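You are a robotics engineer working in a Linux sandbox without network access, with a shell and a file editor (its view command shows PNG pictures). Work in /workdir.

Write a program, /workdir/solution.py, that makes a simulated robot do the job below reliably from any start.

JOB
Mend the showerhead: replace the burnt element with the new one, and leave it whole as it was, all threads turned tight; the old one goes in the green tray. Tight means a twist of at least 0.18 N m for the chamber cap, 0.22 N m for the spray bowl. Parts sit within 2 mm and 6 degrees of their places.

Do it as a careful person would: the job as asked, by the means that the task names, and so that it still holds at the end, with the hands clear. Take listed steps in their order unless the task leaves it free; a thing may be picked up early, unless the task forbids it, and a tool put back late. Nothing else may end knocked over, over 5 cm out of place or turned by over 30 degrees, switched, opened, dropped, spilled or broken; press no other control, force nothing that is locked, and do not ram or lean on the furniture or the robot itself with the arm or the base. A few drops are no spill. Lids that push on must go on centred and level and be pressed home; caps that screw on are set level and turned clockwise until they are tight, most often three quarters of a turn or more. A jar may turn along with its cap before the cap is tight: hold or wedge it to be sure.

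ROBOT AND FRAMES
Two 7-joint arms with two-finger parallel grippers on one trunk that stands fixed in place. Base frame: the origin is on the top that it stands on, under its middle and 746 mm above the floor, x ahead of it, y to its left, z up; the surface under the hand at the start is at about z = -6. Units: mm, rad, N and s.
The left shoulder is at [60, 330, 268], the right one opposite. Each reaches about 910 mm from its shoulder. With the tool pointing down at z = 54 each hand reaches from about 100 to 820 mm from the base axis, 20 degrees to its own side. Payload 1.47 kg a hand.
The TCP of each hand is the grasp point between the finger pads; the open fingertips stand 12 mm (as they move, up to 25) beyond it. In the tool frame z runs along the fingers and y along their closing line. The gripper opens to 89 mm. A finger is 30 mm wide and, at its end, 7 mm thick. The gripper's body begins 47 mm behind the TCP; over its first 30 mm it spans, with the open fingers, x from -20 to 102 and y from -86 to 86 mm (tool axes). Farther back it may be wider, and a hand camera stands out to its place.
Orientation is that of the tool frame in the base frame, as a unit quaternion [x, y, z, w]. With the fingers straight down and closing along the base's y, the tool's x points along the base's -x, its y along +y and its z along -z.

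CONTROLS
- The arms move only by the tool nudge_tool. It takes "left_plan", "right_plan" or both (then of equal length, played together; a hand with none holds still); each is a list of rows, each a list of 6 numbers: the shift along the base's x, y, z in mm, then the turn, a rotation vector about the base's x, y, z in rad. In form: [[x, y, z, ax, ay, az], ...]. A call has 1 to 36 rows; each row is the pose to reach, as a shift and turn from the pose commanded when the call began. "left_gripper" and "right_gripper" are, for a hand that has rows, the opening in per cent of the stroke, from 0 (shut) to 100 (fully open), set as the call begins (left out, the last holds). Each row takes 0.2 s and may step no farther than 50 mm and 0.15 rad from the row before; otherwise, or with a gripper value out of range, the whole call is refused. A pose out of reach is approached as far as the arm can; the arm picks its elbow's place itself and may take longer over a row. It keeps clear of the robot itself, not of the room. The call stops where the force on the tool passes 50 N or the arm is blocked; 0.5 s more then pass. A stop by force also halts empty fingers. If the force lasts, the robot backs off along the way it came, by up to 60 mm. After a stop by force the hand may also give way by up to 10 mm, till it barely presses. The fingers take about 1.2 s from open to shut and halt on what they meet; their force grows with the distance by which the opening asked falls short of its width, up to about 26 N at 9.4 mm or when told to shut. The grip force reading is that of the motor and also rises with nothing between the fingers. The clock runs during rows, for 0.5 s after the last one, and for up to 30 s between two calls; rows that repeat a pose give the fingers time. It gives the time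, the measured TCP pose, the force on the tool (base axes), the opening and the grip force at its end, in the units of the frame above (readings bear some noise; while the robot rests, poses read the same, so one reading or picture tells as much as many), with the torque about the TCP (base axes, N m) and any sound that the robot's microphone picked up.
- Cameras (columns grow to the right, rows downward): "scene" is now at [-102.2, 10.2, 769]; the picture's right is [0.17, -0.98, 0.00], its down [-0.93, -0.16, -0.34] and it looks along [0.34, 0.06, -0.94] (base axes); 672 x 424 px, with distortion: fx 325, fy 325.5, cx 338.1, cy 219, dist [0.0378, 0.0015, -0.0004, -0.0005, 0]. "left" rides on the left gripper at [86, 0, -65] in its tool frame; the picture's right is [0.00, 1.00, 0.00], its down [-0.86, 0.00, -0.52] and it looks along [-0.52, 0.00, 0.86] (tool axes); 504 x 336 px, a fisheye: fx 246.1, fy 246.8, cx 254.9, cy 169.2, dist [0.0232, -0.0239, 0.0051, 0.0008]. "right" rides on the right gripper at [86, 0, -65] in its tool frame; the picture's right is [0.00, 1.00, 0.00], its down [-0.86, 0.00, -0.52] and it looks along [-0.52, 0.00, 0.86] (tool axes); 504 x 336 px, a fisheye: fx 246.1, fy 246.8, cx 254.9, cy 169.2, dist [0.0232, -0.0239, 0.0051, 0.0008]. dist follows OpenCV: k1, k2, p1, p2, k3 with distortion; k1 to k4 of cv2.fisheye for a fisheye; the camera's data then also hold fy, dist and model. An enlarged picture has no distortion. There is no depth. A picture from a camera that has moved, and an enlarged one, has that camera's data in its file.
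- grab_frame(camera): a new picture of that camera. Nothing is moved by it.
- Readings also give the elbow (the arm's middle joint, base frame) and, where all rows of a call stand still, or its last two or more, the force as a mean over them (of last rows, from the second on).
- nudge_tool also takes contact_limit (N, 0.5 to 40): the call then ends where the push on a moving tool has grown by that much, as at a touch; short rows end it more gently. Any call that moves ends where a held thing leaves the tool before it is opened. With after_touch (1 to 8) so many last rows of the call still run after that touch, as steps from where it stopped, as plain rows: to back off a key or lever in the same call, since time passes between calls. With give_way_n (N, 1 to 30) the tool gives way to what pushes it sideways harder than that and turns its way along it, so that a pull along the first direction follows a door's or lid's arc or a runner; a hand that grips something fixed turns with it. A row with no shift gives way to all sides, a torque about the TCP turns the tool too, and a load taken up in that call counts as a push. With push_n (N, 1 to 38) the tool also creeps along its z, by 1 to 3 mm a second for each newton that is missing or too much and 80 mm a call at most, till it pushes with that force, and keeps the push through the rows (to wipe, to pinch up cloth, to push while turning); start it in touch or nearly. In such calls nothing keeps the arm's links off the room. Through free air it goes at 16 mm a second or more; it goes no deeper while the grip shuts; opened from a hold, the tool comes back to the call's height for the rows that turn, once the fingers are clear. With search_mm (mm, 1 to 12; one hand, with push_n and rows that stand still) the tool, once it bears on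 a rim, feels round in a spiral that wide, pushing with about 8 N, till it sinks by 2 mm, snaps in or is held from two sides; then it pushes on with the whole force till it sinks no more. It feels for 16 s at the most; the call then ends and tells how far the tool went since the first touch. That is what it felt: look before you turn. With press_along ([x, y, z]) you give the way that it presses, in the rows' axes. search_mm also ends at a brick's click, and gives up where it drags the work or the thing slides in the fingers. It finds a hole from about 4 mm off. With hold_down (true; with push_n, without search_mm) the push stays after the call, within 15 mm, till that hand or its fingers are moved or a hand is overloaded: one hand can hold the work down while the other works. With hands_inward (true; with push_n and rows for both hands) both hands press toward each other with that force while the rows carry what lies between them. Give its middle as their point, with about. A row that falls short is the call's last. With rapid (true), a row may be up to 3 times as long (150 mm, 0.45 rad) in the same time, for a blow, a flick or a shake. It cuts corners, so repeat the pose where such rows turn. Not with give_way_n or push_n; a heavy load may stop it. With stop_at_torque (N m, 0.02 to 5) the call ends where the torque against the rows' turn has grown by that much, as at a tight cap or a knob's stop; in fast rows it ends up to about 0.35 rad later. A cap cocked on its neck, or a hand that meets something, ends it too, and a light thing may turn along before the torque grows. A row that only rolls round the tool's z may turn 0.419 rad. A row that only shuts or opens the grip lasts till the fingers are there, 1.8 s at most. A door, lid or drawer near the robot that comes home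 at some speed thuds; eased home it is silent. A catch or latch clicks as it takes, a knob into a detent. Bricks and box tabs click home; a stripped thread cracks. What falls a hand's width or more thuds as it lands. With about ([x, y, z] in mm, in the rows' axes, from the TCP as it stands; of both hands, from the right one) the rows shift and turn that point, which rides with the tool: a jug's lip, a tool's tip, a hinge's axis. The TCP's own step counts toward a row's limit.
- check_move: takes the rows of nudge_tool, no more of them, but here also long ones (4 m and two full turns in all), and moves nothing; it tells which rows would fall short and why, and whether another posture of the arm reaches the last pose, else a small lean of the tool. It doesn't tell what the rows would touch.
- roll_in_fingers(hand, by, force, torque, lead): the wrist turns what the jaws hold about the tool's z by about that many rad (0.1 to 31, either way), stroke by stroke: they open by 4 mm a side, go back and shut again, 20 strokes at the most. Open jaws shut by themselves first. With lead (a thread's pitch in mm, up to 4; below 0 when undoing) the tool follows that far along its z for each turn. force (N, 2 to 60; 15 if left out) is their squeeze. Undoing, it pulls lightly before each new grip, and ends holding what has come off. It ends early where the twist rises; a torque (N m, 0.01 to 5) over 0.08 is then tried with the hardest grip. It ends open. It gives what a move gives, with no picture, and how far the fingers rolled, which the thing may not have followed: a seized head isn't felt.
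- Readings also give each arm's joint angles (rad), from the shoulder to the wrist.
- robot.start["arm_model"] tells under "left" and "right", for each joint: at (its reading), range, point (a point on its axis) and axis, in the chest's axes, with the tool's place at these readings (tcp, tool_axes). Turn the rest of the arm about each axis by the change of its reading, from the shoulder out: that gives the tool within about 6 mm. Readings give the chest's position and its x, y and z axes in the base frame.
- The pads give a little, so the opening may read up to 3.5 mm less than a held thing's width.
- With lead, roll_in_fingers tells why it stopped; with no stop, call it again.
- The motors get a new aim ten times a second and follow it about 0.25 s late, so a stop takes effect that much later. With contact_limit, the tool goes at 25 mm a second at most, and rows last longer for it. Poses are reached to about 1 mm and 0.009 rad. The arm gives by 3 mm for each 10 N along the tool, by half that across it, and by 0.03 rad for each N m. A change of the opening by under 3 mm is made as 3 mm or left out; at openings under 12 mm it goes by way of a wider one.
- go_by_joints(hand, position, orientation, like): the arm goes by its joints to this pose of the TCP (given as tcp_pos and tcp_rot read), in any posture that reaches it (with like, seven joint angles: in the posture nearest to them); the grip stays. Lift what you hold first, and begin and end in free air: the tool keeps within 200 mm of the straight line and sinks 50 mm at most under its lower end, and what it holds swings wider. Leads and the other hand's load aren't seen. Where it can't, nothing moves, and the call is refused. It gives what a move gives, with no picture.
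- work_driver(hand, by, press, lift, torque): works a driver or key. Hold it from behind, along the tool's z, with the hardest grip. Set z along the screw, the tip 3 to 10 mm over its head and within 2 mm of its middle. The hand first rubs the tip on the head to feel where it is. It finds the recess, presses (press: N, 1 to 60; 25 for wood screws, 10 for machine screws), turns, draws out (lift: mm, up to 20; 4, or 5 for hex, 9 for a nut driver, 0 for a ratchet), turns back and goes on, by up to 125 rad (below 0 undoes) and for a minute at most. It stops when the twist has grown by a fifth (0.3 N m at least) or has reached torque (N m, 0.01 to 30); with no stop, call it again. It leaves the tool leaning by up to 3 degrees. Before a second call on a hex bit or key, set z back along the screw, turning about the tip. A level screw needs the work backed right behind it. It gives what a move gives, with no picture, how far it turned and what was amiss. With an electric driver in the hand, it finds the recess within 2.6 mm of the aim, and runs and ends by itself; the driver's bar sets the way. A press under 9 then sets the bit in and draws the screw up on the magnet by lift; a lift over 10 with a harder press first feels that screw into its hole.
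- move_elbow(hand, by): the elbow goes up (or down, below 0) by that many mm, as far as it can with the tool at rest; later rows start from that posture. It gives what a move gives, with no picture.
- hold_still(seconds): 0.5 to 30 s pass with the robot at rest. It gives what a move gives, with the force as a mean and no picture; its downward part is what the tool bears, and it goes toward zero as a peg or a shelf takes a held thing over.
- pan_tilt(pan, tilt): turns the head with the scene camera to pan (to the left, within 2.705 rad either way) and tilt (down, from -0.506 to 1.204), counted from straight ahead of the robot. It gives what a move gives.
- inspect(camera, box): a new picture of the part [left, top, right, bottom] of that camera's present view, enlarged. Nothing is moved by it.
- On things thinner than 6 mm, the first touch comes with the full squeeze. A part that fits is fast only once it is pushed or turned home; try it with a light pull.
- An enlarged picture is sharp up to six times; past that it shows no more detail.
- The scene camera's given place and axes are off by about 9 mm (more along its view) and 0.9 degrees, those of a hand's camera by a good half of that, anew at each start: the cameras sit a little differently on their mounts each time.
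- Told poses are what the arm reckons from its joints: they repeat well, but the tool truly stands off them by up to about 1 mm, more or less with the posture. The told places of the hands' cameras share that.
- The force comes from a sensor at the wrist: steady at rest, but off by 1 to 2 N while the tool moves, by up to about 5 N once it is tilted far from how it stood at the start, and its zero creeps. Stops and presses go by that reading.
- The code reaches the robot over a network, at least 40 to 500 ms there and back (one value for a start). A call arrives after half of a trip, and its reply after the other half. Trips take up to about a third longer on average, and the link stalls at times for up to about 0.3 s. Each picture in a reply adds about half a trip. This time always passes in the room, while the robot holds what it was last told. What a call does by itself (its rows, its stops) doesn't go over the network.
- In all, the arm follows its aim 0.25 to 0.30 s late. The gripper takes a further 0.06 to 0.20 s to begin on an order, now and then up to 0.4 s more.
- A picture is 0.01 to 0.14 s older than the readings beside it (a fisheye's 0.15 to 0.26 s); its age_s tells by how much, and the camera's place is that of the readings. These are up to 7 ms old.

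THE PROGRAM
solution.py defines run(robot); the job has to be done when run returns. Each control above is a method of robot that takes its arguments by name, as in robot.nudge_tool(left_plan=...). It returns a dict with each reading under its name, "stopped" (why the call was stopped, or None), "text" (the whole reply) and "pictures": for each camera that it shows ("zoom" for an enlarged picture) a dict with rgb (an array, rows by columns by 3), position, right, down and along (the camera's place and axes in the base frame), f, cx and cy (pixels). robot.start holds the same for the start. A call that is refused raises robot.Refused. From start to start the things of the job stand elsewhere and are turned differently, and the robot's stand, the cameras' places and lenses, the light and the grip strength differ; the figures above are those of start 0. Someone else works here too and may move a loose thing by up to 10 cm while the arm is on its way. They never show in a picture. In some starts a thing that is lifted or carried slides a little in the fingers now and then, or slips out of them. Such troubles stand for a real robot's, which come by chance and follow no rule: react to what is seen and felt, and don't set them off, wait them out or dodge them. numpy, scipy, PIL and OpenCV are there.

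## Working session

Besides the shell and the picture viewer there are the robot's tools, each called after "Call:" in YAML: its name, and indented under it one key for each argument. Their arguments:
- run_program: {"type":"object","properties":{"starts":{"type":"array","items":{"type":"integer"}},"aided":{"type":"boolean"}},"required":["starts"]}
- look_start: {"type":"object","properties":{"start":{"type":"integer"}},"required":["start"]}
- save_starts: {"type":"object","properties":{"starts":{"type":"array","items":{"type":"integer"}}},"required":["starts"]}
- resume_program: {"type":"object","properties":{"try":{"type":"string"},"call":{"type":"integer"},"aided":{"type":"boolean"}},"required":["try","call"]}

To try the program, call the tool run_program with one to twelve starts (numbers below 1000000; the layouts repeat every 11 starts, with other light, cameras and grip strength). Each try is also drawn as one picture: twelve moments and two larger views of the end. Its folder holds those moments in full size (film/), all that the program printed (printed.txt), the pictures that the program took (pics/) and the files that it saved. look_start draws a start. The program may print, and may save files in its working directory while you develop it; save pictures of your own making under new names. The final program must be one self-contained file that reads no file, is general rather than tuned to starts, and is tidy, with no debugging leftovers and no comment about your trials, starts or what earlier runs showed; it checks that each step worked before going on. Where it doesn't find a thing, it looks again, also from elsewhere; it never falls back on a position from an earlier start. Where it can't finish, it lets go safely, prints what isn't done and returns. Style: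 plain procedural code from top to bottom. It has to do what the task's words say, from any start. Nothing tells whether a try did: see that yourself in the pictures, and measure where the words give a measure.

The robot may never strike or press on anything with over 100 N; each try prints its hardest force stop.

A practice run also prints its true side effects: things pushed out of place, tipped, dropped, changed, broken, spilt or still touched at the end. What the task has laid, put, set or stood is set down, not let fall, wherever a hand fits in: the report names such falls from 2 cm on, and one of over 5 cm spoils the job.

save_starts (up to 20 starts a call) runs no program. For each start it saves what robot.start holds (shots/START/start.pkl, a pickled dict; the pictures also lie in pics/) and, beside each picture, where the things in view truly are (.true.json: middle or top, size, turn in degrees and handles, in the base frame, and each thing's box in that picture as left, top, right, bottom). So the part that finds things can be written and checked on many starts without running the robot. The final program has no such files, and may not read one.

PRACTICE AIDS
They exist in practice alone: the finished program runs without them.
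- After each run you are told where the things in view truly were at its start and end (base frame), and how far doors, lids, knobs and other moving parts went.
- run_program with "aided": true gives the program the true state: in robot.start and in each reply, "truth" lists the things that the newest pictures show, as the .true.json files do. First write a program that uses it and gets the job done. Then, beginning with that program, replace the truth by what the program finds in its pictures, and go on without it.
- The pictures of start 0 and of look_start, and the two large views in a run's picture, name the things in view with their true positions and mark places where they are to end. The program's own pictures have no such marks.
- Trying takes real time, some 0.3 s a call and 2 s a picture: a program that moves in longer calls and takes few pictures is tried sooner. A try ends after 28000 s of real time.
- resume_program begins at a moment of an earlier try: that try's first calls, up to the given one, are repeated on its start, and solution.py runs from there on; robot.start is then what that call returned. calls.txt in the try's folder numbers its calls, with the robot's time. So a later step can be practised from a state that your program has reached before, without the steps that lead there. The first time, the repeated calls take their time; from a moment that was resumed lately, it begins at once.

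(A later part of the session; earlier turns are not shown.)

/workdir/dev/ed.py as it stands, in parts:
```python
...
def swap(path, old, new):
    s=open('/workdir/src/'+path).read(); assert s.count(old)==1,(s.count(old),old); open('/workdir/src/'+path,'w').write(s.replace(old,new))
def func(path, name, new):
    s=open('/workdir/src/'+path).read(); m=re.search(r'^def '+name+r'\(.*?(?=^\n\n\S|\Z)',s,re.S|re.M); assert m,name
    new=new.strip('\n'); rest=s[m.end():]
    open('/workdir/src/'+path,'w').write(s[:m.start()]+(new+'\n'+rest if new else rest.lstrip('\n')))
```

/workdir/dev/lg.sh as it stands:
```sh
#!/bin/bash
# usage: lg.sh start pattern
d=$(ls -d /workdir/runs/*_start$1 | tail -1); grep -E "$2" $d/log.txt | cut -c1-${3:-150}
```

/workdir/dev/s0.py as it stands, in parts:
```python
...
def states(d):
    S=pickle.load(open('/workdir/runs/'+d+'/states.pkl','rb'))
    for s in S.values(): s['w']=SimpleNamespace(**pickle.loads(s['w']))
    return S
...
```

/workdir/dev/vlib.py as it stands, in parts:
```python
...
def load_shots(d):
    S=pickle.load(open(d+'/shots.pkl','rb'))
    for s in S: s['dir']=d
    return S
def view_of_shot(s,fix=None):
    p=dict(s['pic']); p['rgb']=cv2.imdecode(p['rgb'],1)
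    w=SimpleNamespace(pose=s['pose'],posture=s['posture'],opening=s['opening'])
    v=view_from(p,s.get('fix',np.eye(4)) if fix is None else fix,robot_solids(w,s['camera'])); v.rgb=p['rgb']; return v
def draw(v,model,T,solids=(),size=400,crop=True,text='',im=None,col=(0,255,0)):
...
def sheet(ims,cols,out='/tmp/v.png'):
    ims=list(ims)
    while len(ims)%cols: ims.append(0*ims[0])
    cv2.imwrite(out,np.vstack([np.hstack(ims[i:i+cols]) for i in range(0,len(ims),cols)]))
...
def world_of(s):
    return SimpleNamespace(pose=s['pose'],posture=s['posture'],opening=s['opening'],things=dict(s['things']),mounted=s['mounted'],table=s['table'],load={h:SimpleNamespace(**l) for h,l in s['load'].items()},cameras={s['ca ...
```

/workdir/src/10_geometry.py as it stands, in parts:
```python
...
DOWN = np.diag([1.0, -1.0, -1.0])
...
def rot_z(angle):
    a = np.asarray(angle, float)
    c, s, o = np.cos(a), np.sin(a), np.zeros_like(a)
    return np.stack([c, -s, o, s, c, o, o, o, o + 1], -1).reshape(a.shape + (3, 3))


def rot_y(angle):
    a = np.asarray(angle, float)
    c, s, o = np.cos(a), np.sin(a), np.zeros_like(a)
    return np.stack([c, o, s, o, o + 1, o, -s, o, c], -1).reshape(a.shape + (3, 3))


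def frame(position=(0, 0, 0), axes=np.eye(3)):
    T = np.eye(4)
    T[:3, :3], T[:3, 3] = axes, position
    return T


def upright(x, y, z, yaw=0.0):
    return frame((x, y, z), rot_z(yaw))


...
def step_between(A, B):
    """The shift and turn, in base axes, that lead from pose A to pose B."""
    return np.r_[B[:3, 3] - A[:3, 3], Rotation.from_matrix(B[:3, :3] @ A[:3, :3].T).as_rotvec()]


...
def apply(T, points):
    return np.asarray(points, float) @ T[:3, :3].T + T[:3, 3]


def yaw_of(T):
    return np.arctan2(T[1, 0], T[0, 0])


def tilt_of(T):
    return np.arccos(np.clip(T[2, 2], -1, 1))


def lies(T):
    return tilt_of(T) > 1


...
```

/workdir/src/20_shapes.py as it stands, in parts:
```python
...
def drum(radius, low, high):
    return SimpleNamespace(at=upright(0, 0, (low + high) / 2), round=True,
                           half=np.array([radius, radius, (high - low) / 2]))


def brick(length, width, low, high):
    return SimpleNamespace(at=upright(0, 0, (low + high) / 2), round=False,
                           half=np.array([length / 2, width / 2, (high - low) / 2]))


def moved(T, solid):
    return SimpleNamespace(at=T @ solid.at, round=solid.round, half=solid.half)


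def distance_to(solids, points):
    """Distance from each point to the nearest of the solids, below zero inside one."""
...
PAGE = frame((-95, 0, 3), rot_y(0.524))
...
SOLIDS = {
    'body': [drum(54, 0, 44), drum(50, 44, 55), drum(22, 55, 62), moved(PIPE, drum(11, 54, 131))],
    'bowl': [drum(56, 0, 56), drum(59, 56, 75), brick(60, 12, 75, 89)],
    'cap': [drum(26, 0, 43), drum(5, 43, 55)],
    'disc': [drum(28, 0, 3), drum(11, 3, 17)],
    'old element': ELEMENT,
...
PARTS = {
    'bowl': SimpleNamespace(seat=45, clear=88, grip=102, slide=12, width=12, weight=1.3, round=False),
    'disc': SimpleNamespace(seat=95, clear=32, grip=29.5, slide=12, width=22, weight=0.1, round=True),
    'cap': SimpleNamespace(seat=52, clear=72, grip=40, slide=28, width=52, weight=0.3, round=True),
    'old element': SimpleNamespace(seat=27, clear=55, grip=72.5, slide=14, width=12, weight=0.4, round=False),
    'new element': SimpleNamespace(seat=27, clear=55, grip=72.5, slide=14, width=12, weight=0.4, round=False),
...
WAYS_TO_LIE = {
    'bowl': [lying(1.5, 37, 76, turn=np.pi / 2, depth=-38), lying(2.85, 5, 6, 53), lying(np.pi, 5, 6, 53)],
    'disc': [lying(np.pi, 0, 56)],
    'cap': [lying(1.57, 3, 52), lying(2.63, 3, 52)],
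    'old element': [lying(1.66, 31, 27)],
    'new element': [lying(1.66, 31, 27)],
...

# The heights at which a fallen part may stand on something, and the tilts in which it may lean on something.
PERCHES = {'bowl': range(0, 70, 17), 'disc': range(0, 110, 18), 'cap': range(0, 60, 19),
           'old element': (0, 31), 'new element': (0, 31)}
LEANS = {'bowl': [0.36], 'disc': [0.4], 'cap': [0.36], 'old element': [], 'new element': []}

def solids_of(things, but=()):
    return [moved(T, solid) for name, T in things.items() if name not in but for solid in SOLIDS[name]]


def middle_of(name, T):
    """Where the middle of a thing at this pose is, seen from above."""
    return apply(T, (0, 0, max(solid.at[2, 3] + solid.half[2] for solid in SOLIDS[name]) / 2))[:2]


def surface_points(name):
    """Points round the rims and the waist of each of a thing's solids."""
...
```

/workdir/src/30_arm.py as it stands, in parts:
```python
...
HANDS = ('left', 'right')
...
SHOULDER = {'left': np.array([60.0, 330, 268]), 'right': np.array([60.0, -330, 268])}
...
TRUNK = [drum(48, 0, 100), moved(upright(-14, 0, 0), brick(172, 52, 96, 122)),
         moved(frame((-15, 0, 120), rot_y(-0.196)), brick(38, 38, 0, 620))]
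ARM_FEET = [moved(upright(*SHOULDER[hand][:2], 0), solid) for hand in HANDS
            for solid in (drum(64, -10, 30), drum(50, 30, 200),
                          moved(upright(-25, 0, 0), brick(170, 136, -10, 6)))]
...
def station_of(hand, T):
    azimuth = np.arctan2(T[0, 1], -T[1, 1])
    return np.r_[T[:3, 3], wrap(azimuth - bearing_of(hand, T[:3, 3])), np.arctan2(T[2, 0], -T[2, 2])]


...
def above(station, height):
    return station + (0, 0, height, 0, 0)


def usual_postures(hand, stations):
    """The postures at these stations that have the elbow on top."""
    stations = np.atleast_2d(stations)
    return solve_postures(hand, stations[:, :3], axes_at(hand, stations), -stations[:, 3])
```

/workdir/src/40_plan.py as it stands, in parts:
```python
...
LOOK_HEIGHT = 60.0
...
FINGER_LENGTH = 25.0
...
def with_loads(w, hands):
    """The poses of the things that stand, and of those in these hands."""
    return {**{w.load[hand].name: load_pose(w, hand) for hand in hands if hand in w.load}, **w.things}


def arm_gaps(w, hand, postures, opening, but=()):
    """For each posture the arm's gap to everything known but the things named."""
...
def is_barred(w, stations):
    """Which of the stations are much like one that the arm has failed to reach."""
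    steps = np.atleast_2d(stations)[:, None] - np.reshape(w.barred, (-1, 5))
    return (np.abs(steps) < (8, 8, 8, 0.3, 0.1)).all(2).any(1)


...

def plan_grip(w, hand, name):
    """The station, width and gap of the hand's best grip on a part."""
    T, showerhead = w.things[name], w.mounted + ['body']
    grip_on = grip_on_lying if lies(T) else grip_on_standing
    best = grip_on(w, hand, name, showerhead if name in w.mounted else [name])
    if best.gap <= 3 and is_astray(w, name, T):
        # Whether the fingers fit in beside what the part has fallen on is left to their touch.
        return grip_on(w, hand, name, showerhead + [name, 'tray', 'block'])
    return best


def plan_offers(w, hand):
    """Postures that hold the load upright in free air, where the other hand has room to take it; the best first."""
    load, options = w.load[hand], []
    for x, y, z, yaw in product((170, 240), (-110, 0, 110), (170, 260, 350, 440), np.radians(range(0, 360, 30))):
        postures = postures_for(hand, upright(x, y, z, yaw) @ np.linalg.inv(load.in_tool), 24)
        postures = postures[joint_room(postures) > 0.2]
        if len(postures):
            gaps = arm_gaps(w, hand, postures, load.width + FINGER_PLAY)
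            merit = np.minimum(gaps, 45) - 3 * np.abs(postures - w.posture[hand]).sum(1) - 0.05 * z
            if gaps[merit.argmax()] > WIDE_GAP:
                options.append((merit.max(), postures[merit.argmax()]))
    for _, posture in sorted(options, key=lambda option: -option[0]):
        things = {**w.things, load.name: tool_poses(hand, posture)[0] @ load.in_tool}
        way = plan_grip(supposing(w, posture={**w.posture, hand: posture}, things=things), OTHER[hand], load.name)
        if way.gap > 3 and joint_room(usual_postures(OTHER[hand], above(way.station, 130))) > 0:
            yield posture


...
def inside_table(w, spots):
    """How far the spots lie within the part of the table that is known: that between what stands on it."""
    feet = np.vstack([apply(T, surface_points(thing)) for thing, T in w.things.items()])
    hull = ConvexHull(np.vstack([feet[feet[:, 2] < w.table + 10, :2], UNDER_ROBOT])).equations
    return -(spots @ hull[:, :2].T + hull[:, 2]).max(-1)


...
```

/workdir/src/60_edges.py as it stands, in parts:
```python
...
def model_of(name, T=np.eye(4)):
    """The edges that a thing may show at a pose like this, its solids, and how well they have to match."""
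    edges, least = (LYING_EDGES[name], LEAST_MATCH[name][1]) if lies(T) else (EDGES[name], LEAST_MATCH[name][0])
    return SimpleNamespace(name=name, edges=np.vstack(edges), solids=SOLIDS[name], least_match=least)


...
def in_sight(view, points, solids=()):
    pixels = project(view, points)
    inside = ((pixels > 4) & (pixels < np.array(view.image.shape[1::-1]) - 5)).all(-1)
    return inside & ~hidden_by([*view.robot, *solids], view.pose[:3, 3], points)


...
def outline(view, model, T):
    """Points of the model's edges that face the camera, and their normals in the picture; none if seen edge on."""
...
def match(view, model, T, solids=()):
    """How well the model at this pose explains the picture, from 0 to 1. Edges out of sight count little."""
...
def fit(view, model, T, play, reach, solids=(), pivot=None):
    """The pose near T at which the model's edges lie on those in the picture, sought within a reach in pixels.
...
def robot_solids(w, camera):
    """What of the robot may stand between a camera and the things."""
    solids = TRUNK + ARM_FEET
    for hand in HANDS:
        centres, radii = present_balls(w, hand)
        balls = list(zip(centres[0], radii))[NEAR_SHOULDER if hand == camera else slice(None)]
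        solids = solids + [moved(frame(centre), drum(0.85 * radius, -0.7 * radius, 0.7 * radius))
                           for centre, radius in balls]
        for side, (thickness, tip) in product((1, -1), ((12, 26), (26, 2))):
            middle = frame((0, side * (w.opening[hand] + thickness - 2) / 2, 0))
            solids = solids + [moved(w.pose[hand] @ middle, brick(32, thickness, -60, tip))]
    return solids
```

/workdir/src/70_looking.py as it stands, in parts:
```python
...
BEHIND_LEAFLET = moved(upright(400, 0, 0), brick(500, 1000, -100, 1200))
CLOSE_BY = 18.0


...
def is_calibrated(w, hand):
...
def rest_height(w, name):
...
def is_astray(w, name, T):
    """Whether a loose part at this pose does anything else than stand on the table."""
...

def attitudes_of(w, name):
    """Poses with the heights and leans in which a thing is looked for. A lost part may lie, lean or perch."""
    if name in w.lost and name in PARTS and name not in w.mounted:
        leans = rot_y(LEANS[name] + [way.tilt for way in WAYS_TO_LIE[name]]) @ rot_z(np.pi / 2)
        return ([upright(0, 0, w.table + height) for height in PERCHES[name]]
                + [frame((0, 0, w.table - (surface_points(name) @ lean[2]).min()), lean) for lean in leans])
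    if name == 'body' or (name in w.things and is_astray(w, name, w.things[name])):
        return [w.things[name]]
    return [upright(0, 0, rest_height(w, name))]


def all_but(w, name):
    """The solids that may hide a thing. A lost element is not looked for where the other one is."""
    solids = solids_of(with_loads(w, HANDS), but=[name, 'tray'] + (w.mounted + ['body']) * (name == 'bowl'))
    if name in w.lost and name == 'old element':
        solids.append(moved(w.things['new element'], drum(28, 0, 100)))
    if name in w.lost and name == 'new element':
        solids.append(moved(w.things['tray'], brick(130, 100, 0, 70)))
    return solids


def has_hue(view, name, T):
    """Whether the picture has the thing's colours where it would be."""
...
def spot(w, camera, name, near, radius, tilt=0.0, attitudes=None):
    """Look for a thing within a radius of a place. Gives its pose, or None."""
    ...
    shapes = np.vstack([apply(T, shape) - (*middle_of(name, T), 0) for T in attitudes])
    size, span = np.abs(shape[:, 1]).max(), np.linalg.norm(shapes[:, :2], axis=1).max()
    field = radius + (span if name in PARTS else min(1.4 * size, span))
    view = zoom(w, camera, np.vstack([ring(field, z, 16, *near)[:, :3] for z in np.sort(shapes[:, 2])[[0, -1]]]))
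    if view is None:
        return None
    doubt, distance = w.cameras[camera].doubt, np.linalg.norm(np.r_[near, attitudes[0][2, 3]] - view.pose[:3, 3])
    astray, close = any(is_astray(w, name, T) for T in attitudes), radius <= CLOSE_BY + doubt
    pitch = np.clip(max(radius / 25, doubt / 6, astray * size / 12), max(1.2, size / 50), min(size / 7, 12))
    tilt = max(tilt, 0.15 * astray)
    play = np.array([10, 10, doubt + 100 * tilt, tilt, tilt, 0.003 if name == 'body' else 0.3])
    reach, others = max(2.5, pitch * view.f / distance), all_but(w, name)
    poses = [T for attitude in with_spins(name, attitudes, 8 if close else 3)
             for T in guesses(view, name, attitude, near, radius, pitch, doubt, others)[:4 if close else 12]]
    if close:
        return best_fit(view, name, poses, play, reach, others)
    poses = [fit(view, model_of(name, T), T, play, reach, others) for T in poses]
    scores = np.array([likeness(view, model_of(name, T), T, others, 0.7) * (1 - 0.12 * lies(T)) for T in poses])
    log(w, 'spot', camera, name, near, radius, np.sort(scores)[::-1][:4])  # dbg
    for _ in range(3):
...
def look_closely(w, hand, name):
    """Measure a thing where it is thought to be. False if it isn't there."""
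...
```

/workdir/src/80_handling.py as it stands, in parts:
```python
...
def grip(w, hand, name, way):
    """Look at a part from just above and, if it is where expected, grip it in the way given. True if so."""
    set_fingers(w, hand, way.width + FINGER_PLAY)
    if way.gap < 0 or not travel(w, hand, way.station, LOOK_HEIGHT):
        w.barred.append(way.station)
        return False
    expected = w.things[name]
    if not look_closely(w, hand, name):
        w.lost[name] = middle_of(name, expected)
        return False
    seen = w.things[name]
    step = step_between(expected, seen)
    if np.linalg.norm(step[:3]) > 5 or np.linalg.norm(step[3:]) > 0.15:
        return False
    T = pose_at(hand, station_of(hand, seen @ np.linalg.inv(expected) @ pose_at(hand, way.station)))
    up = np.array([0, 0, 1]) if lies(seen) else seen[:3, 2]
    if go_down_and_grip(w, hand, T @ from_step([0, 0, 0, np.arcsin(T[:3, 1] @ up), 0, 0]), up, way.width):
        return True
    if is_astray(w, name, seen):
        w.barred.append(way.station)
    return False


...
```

```bash
cd /workdir && cat dev/dbg.py; cat dev/build.py dev/ed.py
```

```text
import pickle, time, sys
np.set_printoptions(precision=2, suppress=True, linewidth=250)
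DBG = SimpleNamespace(log=open('log.txt', 'w'), clock=0, calls=0, truth={}, shots=[], states={}, near=(999,), low=(999,))
def log(w, *a):
    print(f'{DBG.calls:3d} {DBG.clock:6.1f}', *[round(float(x), 2) if isinstance(x, (float, np.floating)) else x for x in a], file=DBG.log, flush=True)
NAMES = {'showerhead body': 'body', 'spray bowl': 'bowl', 'chamber cap': 'cap', 'baffle disc': 'disc', 'burnt element': 'old element', 'new element': 'new element', 'tray': 'tray', 'small wooden block': 'block', 'showerhead leaflet': 'leaflet'}
def true_pose(t):
    n = NAMES[t['name']]; c = np.array(t['centre'], float); y = np.radians(t['yaw']); z = t['foot_top_z'][0]
    if n == 'body':
        d = y+np.pi; return upright(c[0]-38.5*np.cos(d), c[1]-38.5*np.sin(d), z, wrap(d))
    return upright(c[0], c[1], z, wrap(y+(np.pi/2 if n in ('bowl', 'old element', 'new element', 'leaflet') else 0)))
def note_truth(r):
    DBG.now = {NAMES[t['name']]: t for t in r.get('truth', []) if t['name'] in NAMES}
    for t in r.get('truth', []):
        if t['name'] == 'green tray' and 'top' in t: DBG.now['tray'] = dict(name='tray', centre=t['top'], yaw=t['yaw'], tilt=0, foot_top_z=[t['top'][2]-4, t['top'][2]+24])
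    DBG.truth.update(DBG.now)
_command = command
def command(w, control, **arguments):
    if not DBG.calls: note_truth(w.robot.start)
    DBG.calls += 1
    r = _command(w, control, **arguments)
    DBG.clock = r.get('clock', DBG.clock)
    if control in ('nudge_tool', 'go_by_joints', 'move_elbow'):
        DBG.states[DBG.calls] = dict(control=control, arguments=arguments, w=pickle.dumps({k: v for k, v in vars(w).items() if k != 'robot'}))
        if 'leant' in r['text']: print('LEANT', DBG.calls, control, [l for l in r['text'].split('\n') if 'leant' in l][0][:70])
    if control in ('nudge_tool', 'go_by_joints') and 'leaflet' in w.things:
        for h in HANDS:
            c, rad = present_balls(w, h); g = (distance_to(solids_of({'leaflet': w.things['leaflet']}), c)-rad)[0]
            DBG.near = min(DBG.near, (round(g.min()), int(g.argmin()), DBG.calls)); DBG.low = min(DBG.low, (round((c[0, :13, 2]-rad[:13]).min()), DBG.calls))
    if r.get('pictures'):
        note_truth(r)
    if control == 'inspect':
        c = dict(r['pictures']['zoom']); c['rgb'] = cv2.imencode('.png', c['rgb'])[1]
        fr = sys._getframe(2); tag = fr.f_code.co_name+' '+str(fr.f_locals.get('name', ''))
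        DBG.shots.append(dict(tag=tag, by=sys._getframe(3).f_code.co_name, near=fr.f_locals.get('near'), radius=fr.f_locals.get('radius'), table=w.table, camera=arguments['camera'], pic=c, fix=w.cameras[arguments['camera']].fix, doubt=w.cameras[arguments['camera']].doubt, pose=dict(w.pose), posture=dict(w.posture), opening=dict(w.opening), truth=dict(DBG.truth), call=DBG.calls, mounted=list(w.mounted), things=dict(w.things), load={h: vars(l).copy() for h, l in w.load.items()}))
    ex = [l for l in r['text'].split('\n') if not l.startswith(('left_', 'right_', 'clock', 'chest', 'head', 'stops so far')) and 'joints allow' not in l]
    if ex and control not in ('inspect', 'grab_frame') and 'every row is in reach' not in r['text']: log(w, '     >', control, ' | '.join(ex).replace("the force on the tool changed by as much as was asked; the commanded pose now lies on the row's line, as far along as the tool got", 'touch')[:300])
    return r
def report(w):
    command(w, 'grab_frame', camera='scene')
    for n, t in DBG.truth.items(): log(w, n, t['centre'], t['yaw'], t['tilt'], t['foot_top_z'])
    pickle.dump(DBG.shots, open('shots.pkl', 'wb')); pickle.dump(DBG.states, open('states.pkl', 'wb'))
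    T = DBG.truth
    if 'body' in T:
        b = true_pose(T['body'])
        print('END', *[f"{n[:4]}{(np.array(T[n]['centre'])-b[:3,3]).round().astype(int)}t{T[n]['tilt']}" for n in ('new element', 'bowl') if n in T], 'old t', T.get('old element', {}).get('tilt'), DBG.near, DBG.low, 'cpu', round(time.process_time()))
def log_seen(w, name, before, T):
    e = ''
    if name in DBG.truth:
        d = step_between(true_pose(DBG.truth[name]), T); e = ('err', d[:3], round(float(np.degrees(wrap(yaw_of(T)-yaw_of(true_pose(DBG.truth[name])), 2*np.pi/SYMMETRY.get(name, 2)))), 1), 'tilt', DBG.truth[name]['tilt'])
        if name in PARTS and (is_astray(w, name, T) or DBG.truth[name]['tilt'] > 3):
            H = max(s.at[2, 3]+s.half[2] for s in SOLIDS[name]); e = ('ASTRAY err', apply(T, (0, 0, H/2))-DBG.truth[name]['centre'], 'tilt', np.degrees(tilt_of(T)), DBG.truth[name]['tilt'])
    log(w, 'SEEN', name, step_between(before, T)[:3], *e)
    if apart(before, T) > 30: print('MOVED', name, step_between(before, T)[:2].round(), DBG.clock)
def log_held(w, hand, seen):
    l = w.load[hand]; e = ''
    if l.name in DBG.now:
        t = DBG.now[l.name]; H = max(s.at[2, 3]+s.half[2] for s in SOLIDS[l.name])
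        d = (np.array(t['centre'])-apply(w.pose[hand] @ l.in_tool, (0, 0, H/2))) @ w.pose[hand][:3, :3]; e = ('true', d, t['tilt'])
        if np.linalg.norm(d) > 3.5 or t['tilt'] > 2: print('SLID', l.name, d, t['tilt'], DBG.clock)
        if seen is not None: e = ((apply(seen, (0, 0, H/2))-apply(w.pose[hand] @ l.in_tool, (0, 0, H/2))) @ w.pose[hand][:3, :3], np.degrees(tilt_of(seen)))+e
    log(w, 'HELD', l.name, *e)
def crashed():
    import traceback
    t = traceback.extract_tb(sys.exc_info()[2])
    print('CRASH', repr(sys.exc_info()[1])[:150], ' < '.join(f'{f.name}:{f.lineno}' for f in t[::-1][:6]))
def log_slip(w, hand):
    l = w.load[hand]; T = load_pose(w, hand)
    command(w, 'hold_still', seconds=1); command(w, 'grab_frame', camera=hand); t = DBG.now.get(l.name, {})
    print('SLIP at', T[:3, 3].round(), 'now', t.get('centre'), 'tilt', t.get('tilt'), DBG.clock)
import sys,glob
src=''.join(open(f).read().rstrip('\n')+'\n\n\n' for f in sorted(glob.glob('/workdir/src/*.py')))
if len(sys.argv)==1: src='\n'.join(l for l in src.split('\n') if not l.endswith('# dbg'))
src+=''.join(open(f).read().rstrip('\n')+'\n\n\n' for f in sys.argv[1:])
open('/workdir/solution.py','w').write(src.rstrip('\n')+'\n')
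compile(src,'solution.py','exec'); print(len(src.split('\n')),'lines')
import re
def swap(path, old, new):
    s=open('/workdir/src/'+path).read(); assert s.count(old)==1,(s.count(old),old); open('/workdir/src/'+path,'w').write(s.replace(old,new))
def func(path, name, new):
    s=open('/workdir/src/'+path).read(); m=re.search(r'^def '+name+r'\(.*?(?=^\n\n\S|\Z)',s,re.S|re.M); assert m,name
    new=new.strip('\n'); rest=s[m.end():]
    open('/workdir/src/'+path,'w').write(s[:m.start()]+(new+'\n'+rest if new else rest.lstrip('\n')))
```

```bash
cd /workdir && for s in 7 9 1; do echo == $s; dev/lg.sh $s 'DROP|SEEN|best fit|offered' 140 | tail -14; done
```

```text
== 7
121  187.7 SEEN bowl [0.17 1.11 0.28] err [ 0.52  1.09 -1.35] -0.1 tilt 0
159  266.6 DROP bowl tip
164  272.3 best fit bowl True 1.33
168  282.7 best fit bowl True 1.35
168  282.7 SEEN bowl [0. 0. 0.] ASTRAY err [ 0.12  0.52 -2.65] tilt 179.34 180
185  313.2 best fit bowl False 0
187  313.2 best fit bowl False 0
188  313.2 best fit bowl False 0
189  313.2 best fit bowl False 0
196  333.7 best fit bowl True 1.34
200  344.9 best fit bowl False 0
201  344.9 best fit bowl True 1.1
205  356.3 best fit bowl True 1.23
205  356.3 SEEN bowl [ -9.05 204.56 -32.38] ASTRAY err [ 35.56 206.45   4.34] tilt 96.62 180
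== 9
396  741.6 best fit bowl False 0
397  741.6 best fit bowl False 0
398  741.6 best fit bowl False 0
402  755.0 best fit bowl True 1.31
402  755.0 SEEN bowl [-0.2   0.34  1.56] ASTRAY err [-0.51  0.75 -1.61] tilt 162.66 163
408  768.5 best fit bowl False 0
410  768.5 best fit bowl True 1.26
414  780.0 best fit bowl False 0
415  780.0 best fit bowl False 0
416  780.0 best fit bowl False 0
420  793.8 best fit bowl True 1.04
420  793.8 SEEN bowl [ 1.51 -0.86 -1.04] ASTRAY err [-0.14  0.46 -2.41] tilt 161.64 163
426  807.1 best fit bowl True 1.24
426  807.1 SEEN bowl [-3.02  0.22  0.87] ASTRAY err [-1.03  0.01 -2.02] tilt 163.75 163
== 1
276  516.3 SEEN bowl [-1.35  1.67 -8.82] err [ -1.26   0.83 -10.92] -0.1 tilt 0
279  522.6 best fit bowl True 1.9
279  522.6 SEEN bowl [ 7.22 -1.67 -7.63] err [ 5.96 -0.84 -9.74] -0.1 tilt 0
282  529.8 best fit bowl True 2.09
282  529.8 SEEN bowl [-6.68  1.44 -9.56] err [ -0.72   0.6  -11.66] -0.1 tilt 0
285  535.3 best fit bowl True 1.7
285  535.3 SEEN bowl [-5.3   0.92 -6.08] err [-6.02  1.52 -8.19] -0.1 tilt 0
288  540.7 best fit bowl True 2.0
288  540.7 SEEN bowl [ 3.84 -6.39 -7.84] err [-2.18 -4.87 -9.94] -0.1 tilt 0
288  540.7 SEEN bowl [2.88 4.39 0.  ] err [ 0.71 -0.48 -1.99] -0.3 tilt 0
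292  548.3 best fit cap True 1.5
292  548.3 SEEN cap [-0.7  -2.36  1.12] ASTRAY err [-0.58 -1.12 -3.6 ] tilt 149.66 151
306  573.5 offered [-1.13  0.2  -0.27  2.59  2.76  2.34 -2.74] [ 240.38 -110.19  440.3 ]
311  581.8 best fit cap False 0
```

```bash
cd /workdir && cat > /tmp/a.py <<'E'
exec(open('/workdir/dev/vlib.py').read())
ims=[]
for d,call,name in (('036_start7',185,'bowl'),('036_start9',408,'bowl'),('036_start1',311,'cap')):
    S=load_shots('runs/'+d); s=[s for s in S if s['call']==call][0]; v=view_of_shot(s); w=world_of(s); w.lost={}
    T=w.things[name]; m=model_of(name,T); oth=all_but(w,name)
    pts,n=outline(v,m,T); seen=in_sight(v,pts,oth)
    F=fit(v,m,T,np.array([10,10,16,.15,.15,.3]),8,oth)
    print(d,'doubt',s['doubt'],len(m.edges),len(pts),seen.sum(),match(v,m,T,oth),match(v,m,F,oth),has_hue(v,name,F),step_between(T,F),m.least_match, v.rgb.shape)
    ims+= [draw(v,m,T,oth,crop=False),draw(v,m,F,oth,crop=False)]
sheet(ims,2)
E
python3 /tmp/a.py
```

```text
036_start7 doubt 12.0 148 117 107 0.26002734790111803 0.0988071610978777 True [  3.59 -16.4   17.85   0.02   0.02   0.01] 0.68 (504, 504, 3)
036_start9 doubt 0.7 148 112 98 0.5248571383489645 0.8498520424301433 True [-0.99 -0.99 -0.25 -0.   -0.02 -0.  ] 0.68 (504, 504, 3)
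036_start1 doubt 0.7 84 68 61 0.09618518258219945 0.36867786757545545 True [ 0.46  3.41  3.33 -0.02  0.01 -0.  ] 0.35 (504, 504, 3)
```

View /tmp/v.png

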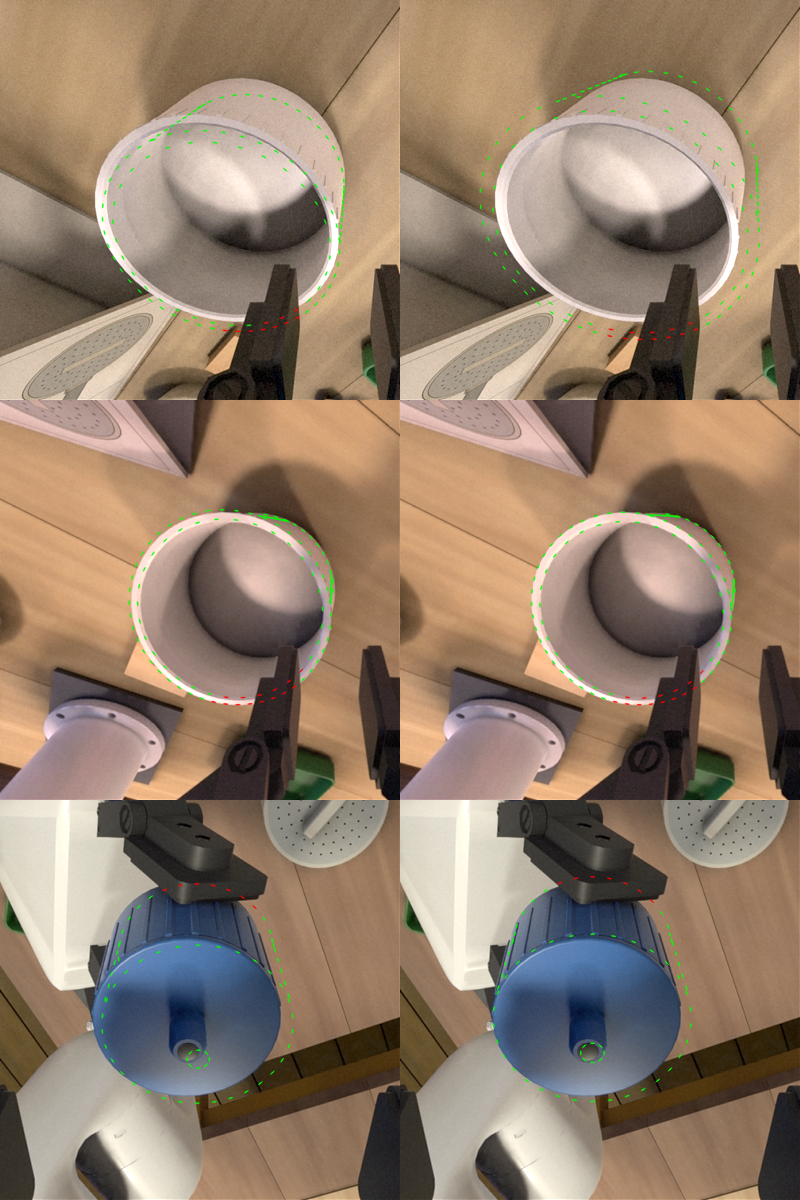

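```bash
cd /workdir && cat > /tmp/e.py <<'E'
exec(open('/workdir/dev/ed.py').read())
swap('70_looking.py',"""    pitch = np.clip(max(radius / 25, doubt / 6, astray * size / 12), max(1.2, size / 50), min(size / 7, 12))
    tilt = max(tilt, 0.15 * astray)
    play = np.array([10, 10, doubt + 100 * tilt, tilt, tilt, 0.003 if name == 'body' else 0.3])
""","""    pitch = max(radius / 25, doubt / 6, astray * size / (30 if close else 12))
    pitch, tilt = np.clip(pitch, max(1.2, size / 50), min(size / 7, 12)), max(tilt, 0.15 * astray)
    play = np.array([10, 10, doubt + 100 * tilt, tilt, tilt, 0.003 if name == 'body' else 0.3])
    doubt = max(doubt, 5 * (astray and close))
""")
E
python3 /tmp/e.py; cat > dev/g0.py <<'E'
exec(open('/workdir/dev/vlib.py').read())
log=lambda *a:None
import sys
for d in sorted(glob.glob('runs/036_*')):
    try: S=load_shots(d)
    except Exception: continue
    for s in S:
        if not s['tag'].startswith('spot') or s['by']!='look_closely': continue
        name=s['tag'][5:]; w=world_of(s); w.lost={}
        if name not in w.things or not is_astray(w,name,w.things[name]): continue
        v=view_of_shot(s); zoom=lambda *a: v; t=time.time()
        T=spot(w,s['camera'],name,middle_of(name,w.things[name]),CLOSE_BY)
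        H=max(q.at[2,3]+q.half[2] for q in SOLIDS[name]); tr=s['truth'][name]
        print(d[9:],s['call'],name,s['doubt'],'exp',(apply(w.things[name],(0,0,H/2))-tr['centre']).round(),None if T is None else ((apply(T,(0,0,H/2))-tr['centre']).round(),round(np.degrees(tilt_of(T)))),tr['tilt'],round(time.time()-t,1))
E
python3 dev/g0.py
```

```text
start0 162 disc 0.7 exp [-0. -0. -1.] (array([ 0., -1., -0.]), 0) 0 0.1
start0 233 cap 0.7 exp [ 1. -0.  3.] (array([ 0., -0.,  1.]), 2) 0 0.2
start0 252 cap 0.7 exp [ 1. -1.  2.] (array([ 0., -0.,  0.]), 2) 0 0.2
start0 272 cap 0.7 exp [ 1. -1.  3.] (array([ 0., -1.,  0.]), 2) 0 0.2
start0 276 cap 0.7 exp [ 0. -1.  0.] (array([-1., -1., -1.]), 0) 0 0.1
start1 166 bowl 0.7 exp [ 0. -0. -1.] (array([ 0., -0., -1.]), 0) 0 0.4
start1 292 cap 0.7 exp [ 0.  1. -5.] (array([-0., -1., -3.]), 150) 151 0.8
start1 311 cap 0.7 exp [ 3. -2.  3.] (array([ 1., -1., -0.]), 1) 1 0.1
start3 194 disc 0.7 exp [ 1.  0. -1.] (array([-0., -1., -2.]), 0) 0 0.1
start3 264 cap 0.7 exp [  7.  -9. -36.] None 34 0.4
start3 275 cap 0.7 exp [  0.  13. -26.] None 34 0.1
start3 311 cap 0.7 exp [ 23.   2. -44.] None 34 1.0
start3 338 cap 0.7 exp [  6.  -9. -27.] (array([ -0.,   7., -26.]), 11) 34 0.4
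start3 342 cap 0.7 exp [ -2.  11. -24.] None 34 0.3
start3 346 cap 0.7 exp [  0.   9. -23.] None 34 0.4
start3 356 cap 0.7 exp [  6. -10. -46.] None 34 0.1
start3 372 cap 0.7 exp [ 1. -4.  5.] None 34 0.1
start3 383 cap 0.7 exp [-1. 11.  8.] None 34 0.1
start3 406 cap 0.7 exp [ 2. -3. 10.] None 34 0.2
start3 449 cap 0.7 exp [ 1. -3.  9.] None 34 0.2
start4 241 bowl 0.7 exp [-0. -1. -0.] (array([-0., -0., -1.]), 1) 0 0.4
start5 159 bowl 0.7 exp [-4. -1.  7.] (array([ 1.,  1., -1.]), 24) 24 6.1
start5 166 bowl 0.7 exp [ 1.  1. -1.] (array([ 1.,  1., -1.]), 24) 24 5.4
start5 291 cap 0.7 exp [ 1. -1.  1.] (array([-0., -1., -1.]), 90) 90 1.4
start5 452 old element 0.7 exp [ 1. -0.  0.] (array([-3.,  1., -8.]), 6) 0 0.2
start6 269 cap 0.7 exp [ 11.  -5. -15.] None 90 1.3
start6 285 cap 0.7 exp [-1. -0. -3.] (array([-3., -0., -3.]), 89) 90 1.6
start6 319 cap 0.7 exp [ 0. -0. -0.] (array([ 2., -1., -1.]), 0) 0 0.1
start6 369 old element 0.7 exp [-0. -1.  1.] (array([-5., -2., -9.]), 5) 0 0.2
start6 373 old element 0.7 exp [-5.  0. -2.] (array([ 1., -1., -2.]), 6) 0 0.2
start7 185 bowl 12.0 exp [ 0.  1. -3.] None 180 0.1
start9 266 bowl 0.7 exp [-0.  1. -8.] (array([-1., -1.,  0.]), 162) 163 0.8
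start9 278 bowl 0.7 exp [-0.  0. -3.] (array([-1., -0., -2.]), 164) 163 0.6
start9 290 bowl 0.7 exp [-0. -0. -5.] (array([-1., -0., -2.]), 164) 163 0.6
start9 313 bowl 0.7 exp [ 0.  1. -8.] None 163 0.7
start9 325 bowl 0.7 exp [-0.  0. -2.] (array([-1., -0., -2.]), 164) 163 0.6
start9 348 bowl 0.7 exp [-0.  1. -3.] (array([-1., -0., -2.]), 164) 163 0.6
start9 366 bowl 0.7 exp [-0.  0. -3.] (array([-1.,  0., -2.]), 164) 163 0.6
start9 378 bowl 0.7 exp [-0.  0. -3.] (array([-1., -0., -2.]), 164) 163 0.6
start9 390 bowl 0.7 exp [-0.  0. -3.] (array([-1.,  0., -2.]), 164) 163 0.6
start9 408 bowl 0.7 exp [-1.  1. -2.] (array([-1., -0., -2.]), 164) 163 0.6
start9 426 bowl 0.7 exp [-0.  0. -2.] (array([-1., -0., -2.]), 164) 163 0.6
```

```bash
cd /workdir && cat > /tmp/e.py <<'E'
exec(open('/workdir/dev/ed.py').read())
swap('70_looking.py',"doubt = max(doubt, 5 * (astray and close))","doubt = max(doubt, 4 * (astray and close))")
swap('80_handling.py',"    if not look_closely(w, hand, name):\n        w.lost[name] = middle_of(name, expected)","    if is_calibrated(w, hand) and not look_closely(w, hand, name):\n        w.lost[name] = middle_of(name, expected)")
swap('40_plan.py','''def plan_offers(w, hand):''','''def plan_push(w, name):
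    """A hand, and stations along which its shut fingers push a fallen part toward the most room; or None."""
    points = apply(w.things[name], surface_points(name))
    middle = np.r_[middle_of(name, w.things[name]), w.table + FINGER_LENGTH + 10]
    solids, best, most_room = solids_of(w.things, [name]) + TRUNK + ARM_FEET, None, 0
    for hand, axes, turn, pitch in product(HANDS, rot_z(np.arange(0, 6.2, 0.2)), (1.57, -1.57), (0, 0.6, -0.6)):
        shifts = np.outer(np.linspace(0, 90, 7), axes[:, 0])
        behind = middle + (((points - middle) @ axes[:, 0]).min() - 15) * axes[:, 0]
        stations = np.array([station_of(hand, frame(behind + shift, axes @ rot_z(turn) @ DOWN @ rot_y(pitch)))
                             for shift in shifts])
        rooms = distance_to(solids, points + shifts[:, None]).min(1)
        room = min(rooms[-1], inside_table(w, (middle + shifts[-1])[:2]) + 100) - 10 * abs(pitch)
        if room > most_room and rooms.min() > min(rooms[0], 5) - 2 and not is_barred(w, stations[0]):
            postures = usual_postures(hand, np.vstack([stations, above(stations[0], LOOK_HEIGHT)]))
            if arm_gaps(w, hand, postures, 0, [name]).min() > 0:
                best, most_room = SimpleNamespace(hand=hand, stations=stations), room
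    return best


def plan_offers(w, hand):''')
E
python3 /tmp/e.py; cat > /tmp/a.py <<'E'
exec(open('/workdir/dev/s0.py').read())
for k in (0,2,4,5,6,10):
    d='036_start%d'%k; S=states(d); w=S[max(S)]['w']; sh=load_shots('runs/'+d)[-1]
    print(k, [l.strip()[:90] for l in open('runs/'+d+'/printed.txt') if l.startswith('Stopped')])
    for n,T in w.things.items():
        if is_astray(w,n,T):
            t=time.time(); p=plan_push(w,n); m=middle_of(n,T)
            print('  ',n,m.round(),round(np.degrees(tilt_of(T))),'true',sh['truth'][n]['centre'],sh['truth'][n]['tilt'],{o:round(distance_to(solids_of({o:U}),apply(T,surface_points(n))).min()) for o,U in w.things.items() if o!=n and distance_to(solids_of({o:U}),apply(T,surface_points(n))).min()<80},round(time.time()-t,1))
            if p:
                sft=p.stations[-1,:3]-p.stations[0,:3]; w.things[n]=frame(sft*0.9)@T
                print('    push',p.hand,p.stations[0],sft,[round(plan_grip(w,h,n).gap,0) for h in HANDS])
E
python3 /tmp/a.py
```

```text
0 ['Stopped: neither hand has room to take the new element.']
   new element [365.  43.] 83 true [306.0, 37.0, 9.0] 95 {'disc': 41, 'leaflet': 7} 0.9
2 ['Stopped: neither hand has room to take the cap.']
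   cap [ 194. -115.] 91 true [195.0, -114.0, 19.0] 90 {'bowl': 23, 'tray': 34, 'block': 11} 0.9
4 ['Stopped: neither hand has room to take the cap.']
   cap [102. 341.] 17 true [220.0, 456.0, 20.0] 90 {} 1.1
5 ['Stopped: neither hand has room to take the new element.']
   new element [ 90. 218.] 97 true [92.0, 215.0, 7.0] 95 {'body': 13} 1.0
6 ['Stopped: neither hand has room to take the new element.']
   new element [200.  54.] 95 true [199.0, 54.0, 10.0] 95 {'bowl': 38, 'body': -4} 1.0
10 ['Stopped: neither hand has room to take the cap.']
   cap [ 121. -200.] 90 true [122.0, -200.0, 19.0] 90 {'body': 5, 'old element': 65} 0.9
```

```bash
cd /workdir && cat > /tmp/b.py <<'E'
exec(open('/workdir/dev/s0.py').read())
for k,name in ((5,'new element'),(10,'cap')):
    S=states('036_start%d'%k); w=S[max(S)]['w']
    points = apply(w.things[name], surface_points(name))
    middle = np.r_[middle_of(name, w.things[name]), w.table + FINGER_LENGTH + 10]
    solids = solids_of(w.things, [name]) + TRUNK + ARM_FEET
    print({n:T[:2,3].round() for n,T in w.things.items()}, yaw_of(w.things['body']))
    for a in np.arange(0,6.2,0.4):
        axes=rot_z(a); shifts = np.outer(np.linspace(0, 90, 7), axes[:, 0])
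        behind = middle + (((points - middle) @ axes[:, 0]).min() - 15) * axes[:, 0]
        rooms = distance_to(solids, points + shifts[:, None]).min(1); g=[]
        for hand,turn,pitch in product(HANDS,(1.57,-1.57),(0,.6,-.6)):
            stations = np.array([station_of(hand, frame(behind + shift, axes @ rot_z(turn) @ DOWN @ rot_y(pitch))) for shift in shifts])
            g.append(arm_gaps(w, hand, usual_postures(hand, np.vstack([stations, above(stations[0], LOOK_HEIGHT)])), 0, [name]).min())
        print(round(a,1),rooms.round(),np.round(g))
E
python3 /tmp/b.py
```

```text
{'cap': array([143.,  61.]), 'disc': array([294., -16.]), 'bowl': array([ 278., -151.]), 'leaflet': array([424., 138.]), 'body': array([173., 164.]), 'tray': array([  85., -151.]), 'block': array([205., -11.]), 'new element': array([ 73., 244.])} 1.5981728252007712
0.0 [ 13.   0. -11. -13. -13. -15. -14.] [-inf -inf -inf -inf -inf -17. -71. -17. -90. -inf -inf -inf]
0.4 [13.  5. -1. -4. -5. -3. -9.] [-inf -inf -inf -inf -inf -26. -60.  -4. -87. -60. -87. -26.]
0.8 [13.  2. -6. -7. -7. -3. -2.] [-inf -inf -inf -inf -inf -26. -72.  -9. -71. -72. -70. -26.]
1.2 [ 13.  -1.  -7. -11. -12. -16. -18.] [-inf -20. -inf -inf -inf -26. -92. -20. -68. -92. -68. -26.]
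1.6 [ 13.  -2.  -9. -13. -19. -19. -19.] [-inf -34. -inf -inf -inf -34. -91.  -8. -46. -91. -46. -26.]
2.0 [ 13.  -1. -10. -16. -19. -19. -19.] [-inf -inf -18. -inf -18. -inf -76. -24. -58. -76. -57. -24.]
2.4 [ 13.   3.  -6. -12. -16. -17. -17.] [-inf -inf -19. -inf -19. -inf -59. -61. -60. -59. -60. -61.]
2.8 [13.  8.  3. -2. -6. -6. -7.] [-inf -inf -22. -inf -inf -inf -inf -inf -inf -53. -38. -90.]
3.2 [13. 14. 15. 16. 17. 17. 18.] [-inf -inf  -9. -inf -inf -inf -inf -inf -inf -50.  -9. -88.]
3.6 [13. 20. 26. 33. 40. 46. 53.] [-inf -inf -26. -inf -inf -inf -58. -86. -26. -58. -12. -86.]
4.0 [13. 18. 26. 36. 46. 58. 71.] [-inf -inf -26. -inf  -6. -inf -72. -83. -26. -72. -13. -83.]
4.4 [13. 13. 15. 21. 29. 36. 45.] [-inf -inf -26. -inf -11. -inf -88. -62. -26. -88. -11. -62.]
4.8 [13.  7.  3.  4.  6.  9. 15.] [-inf -inf -33. -inf -33. -inf -91. -34. -26. -91. -11. -34.]
5.2 [ 13.   2.  -8. -13. -14. -14. -14.] [-inf -19. -inf -inf -inf -18. -99. -60. -32. -99. -32. -60.]
5.6 [ 13.  -1. -13. -15. -18. -18. -22.] [-inf -17. -inf -inf -inf -16. -97. -61. -70. -97. -71. -61.]
6.0 [ 13.  -1. -13. -13. -18. -18. -18.] [-inf -inf -inf -inf -inf -22. -81. -31. -92. -inf -inf -inf]
{'disc': array([207.,  -2.]), 'bowl': array([-154.,  177.]), 'leaflet': array([-249., -130.]), 'body': array([148., -93.]), 'old element': array([148., -93.]), 'tray': array([195., 134.]), 'new element': array([140.,  18.]), 'block': array([  4., 127.]), 'cap': array([ 144., -216.])} -1.3082137260800275
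0.0 [ 5. -8. -8. -8. -9. -9. -7.] [ -inf  -inf  -inf  -53.  -17. -105.  -inf  -inf  -27.  -inf  -inf  -inf]
0.4 [  5.  -8.  -9.  -8. -10. -10.  -5.] [-inf -inf -inf -69. -25. -84. -inf -inf -inf -inf -inf -inf]
0.8 [  5.  -7.  -7.  -8. -15. -19. -22.] [-72. -28. -62. -72. -62. -28. -inf -inf -29. -inf -29. -inf]
1.2 [  5.  -3.  -8. -17. -17. -22. -22.] [-74.  -6. -61. -74. -61.  -6. -inf -28. -inf -inf -inf -28.]
1.6 [  5.   2.  -2. -13. -17. -17. -17.] [-72. -10. -40. -72. -39.  -6. -inf  -6. -inf -inf -inf  -6.]
2.0 [  5.   8.   8.   1.  -7. -14. -17.] [-53. -11. -76. -53. -77. -12. -inf  -5. -inf -inf -inf -12.]
2.4 [ 5. 13. 19. 17. 16. 14. 15.] [-35.  -4. -85. -35. -85. -26. -inf -inf -inf -inf -inf -26.]
2.8 [ 5. 18. 30. 35. 40. 44. 49.] [-28. -10. -96. -28. -96. -27. -inf -inf -inf -inf -inf -27.]
3.2 [ 5. 20. 25. 24. 23. 22. 21.] [ -33.  -21. -104.  -inf  -inf  -inf  -inf  -inf  -inf  -inf  -inf  -27.]
3.6 [  5.  20.  13.   7.   2.  -4. -10.] [-48. -25. -72. -inf -inf -inf -inf -inf -inf -inf -inf -inf]
4.0 [  5.  15.   4.  -3.  -9. -18. -18.] [-66. -60. -20. -66. -20. -59. -inf -11. -inf -inf -inf -11.]
4.4 [  5.  13.   2.  -1.  -6. -18. -18.] [-73. -66.  -9. -73.  -9. -66. -inf -inf -29. -inf -29. -inf]
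4.8 [  5.   8.   9.  -1.  -4.  -6. -12.] [-65. -46. -10. -65. -10. -46. -inf -inf -10. -inf -10. -inf]
5.2 [ 5.  2.  0.  9.  4. 10. 17.] [-50. -56. -21. -50.  -6. -56. -inf -inf -21. -inf  -6. -inf]
5.6 [ 5. -3. -5. -7. -3. -2. 10.] [-33. -88. -26. -33.   1. -88. -inf -inf -26. -inf -inf -inf]
6.0 [ 5. -7. -6. -6. -3. -8. -7.] [ -41. -100.  -27.  -41.  -11. -100.  -inf  -inf  -27.  -inf  -inf  -inf]
```

```bash
cd /workdir && cat > /tmp/e.py <<'E'
exec(open('/workdir/dev/ed.py').read())
func('40_plan.py','plan_push','')
swap('40_plan.py',"return grip_on(w, hand, name, showerhead + [name, 'tray', 'block'])","return grip_on(w, hand, name, [*PARTS, 'body', 'tray', 'block'])")
func('40_plan.py','plan_grip','''
def plan_grip(w, hand, name):
    """The station, width and gap of the hand's best grip on a part."""
    T, showerhead = w.things[name], w.mounted + ['body']
    grip_on = grip_on_lying if lies(T) else grip_on_standing
    best = grip_on(w, hand, name, showerhead if name in w.mounted else [name])
    # Whether the fingers fit in beside what a part has fallen against is left to their touch.
    for neighbours in (showerhead, [*PARTS, 'body']):
        if best.gap <= 3 and is_astray(w, name, T):
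            best = grip_on(w, hand, name, neighbours + [name, 'tray', 'block'])
    return best
''')
swap('20_shapes.py','''# The heights at which a fallen part may stand on something, and the tilts in which it may lean on something.''','''# The heights at which a fallen part may stand on something; the tilts and heights in which it may lean on something.''')
swap('20_shapes.py','''LEANS = {'bowl': [0.36], 'disc': [0.4], 'cap': [0.36], 'old element': [], 'new element': []}''','''LEANS = {'bowl': [(0.36, 0), (0.4, 30)], 'disc': [(0.4, 0), (0.4, 50)], 'cap': [(0.36, 0), (0.55, 42)],
         'old element': [], 'new element': []}''')
func('70_looking.py','attitudes_of','''
def attitudes_of(w, name):
    """Poses with the heights and leans in which a thing is looked for. A lost part may lie, lean or perch."""
    if name in w.lost and name in PARTS and name not in w.mounted:
        attitudes = [upright(0, 0, w.table + height) for height in PERCHES[name]]
        for tilt, height in LEANS[name] + [(way.tilt, 0) for way in WAYS_TO_LIE[name]]:
            axes = rot_y(tilt) @ rot_z(np.pi / 2)
            attitudes.append(frame((0, 0, w.table + height - (surface_points(name) @ axes[2]).min()), axes))
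        return attitudes
    if name == 'body' or (name in w.things and is_astray(w, name, w.things[name])):
        return [w.things[name]]
    return [upright(0, 0, rest_height(w, name))]
''')
func('70_looking.py','all_but','''
def all_but(w, name):
    """The solids that may hide a thing. A lost part is not looked for where something else looks like it."""
    solids = solids_of(with_loads(w, HANDS), but=[name, 'tray'] + (w.mounted + ['body']) * (name == 'bowl'))
    return solids + [moved(w.things[place], solid) for part, place, solid in LOOKALIKES
                     if part == name and name in w.lost and place in w.things]
''')
swap('70_looking.py','''CLOSE_BY = 18.0
''','''LOOKALIKES = [('old element', 'new element', drum(28, 0, 100)), ('new element', 'tray', brick(130, 100, 0, 70)),
              ('bowl', 'leaflet', moved(PAGE, brick(60, 420, 0, 300)))]
CLOSE_BY = 18.0
''')
swap('60_edges.py','''    solids = TRUNK + ARM_FEET
    for hand in HANDS:''','''    solids = TRUNK + ARM_FEET + [moved(upright(*SHOULDER[hand][:2], 0), drum(68, 0, 100)) for hand in HANDS]
    for hand in HANDS:''')
E
python3 /tmp/e.py; cat > /tmp/a.py <<'E'
exec(open('/workdir/dev/s0.py').read())
S=states('036_start7'); w=S[max(S)]['w']; T=w.things['bowl']; print(np.linalg.inv(w.things['leaflet']@PAGE)@T@[0,0,37,1])
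for k,n in ((2,'cap'),(6,'new element'),(10,'cap')):
    S=states('036_start%d'%k); w=S[max(S)]['w']; print([plan_grip(w,h,n).gap for h in HANDS])
E
python3 /tmp/a.py; grep -h DROP runs/036_start3/printed.txt; python3 dev/build.py dev/dbg.py
```

```text
[  13.71 -114.55   64.33    1.  ]
[np.float64(60.324046241434274), np.float64(51.38814672923135)]
[np.float64(19.86691250068253), np.float64(19.866912500682474)]
[np.float64(-31.268012476217862), np.float64(-inf)]
DROP disc here [160.  96. 122.] -> [159.0, 96.0, 100.0] 0 184
DROP cap here [159.  98. 130.] -> [160.0, 80.0, 75.0] 34 242
2193 lines
```

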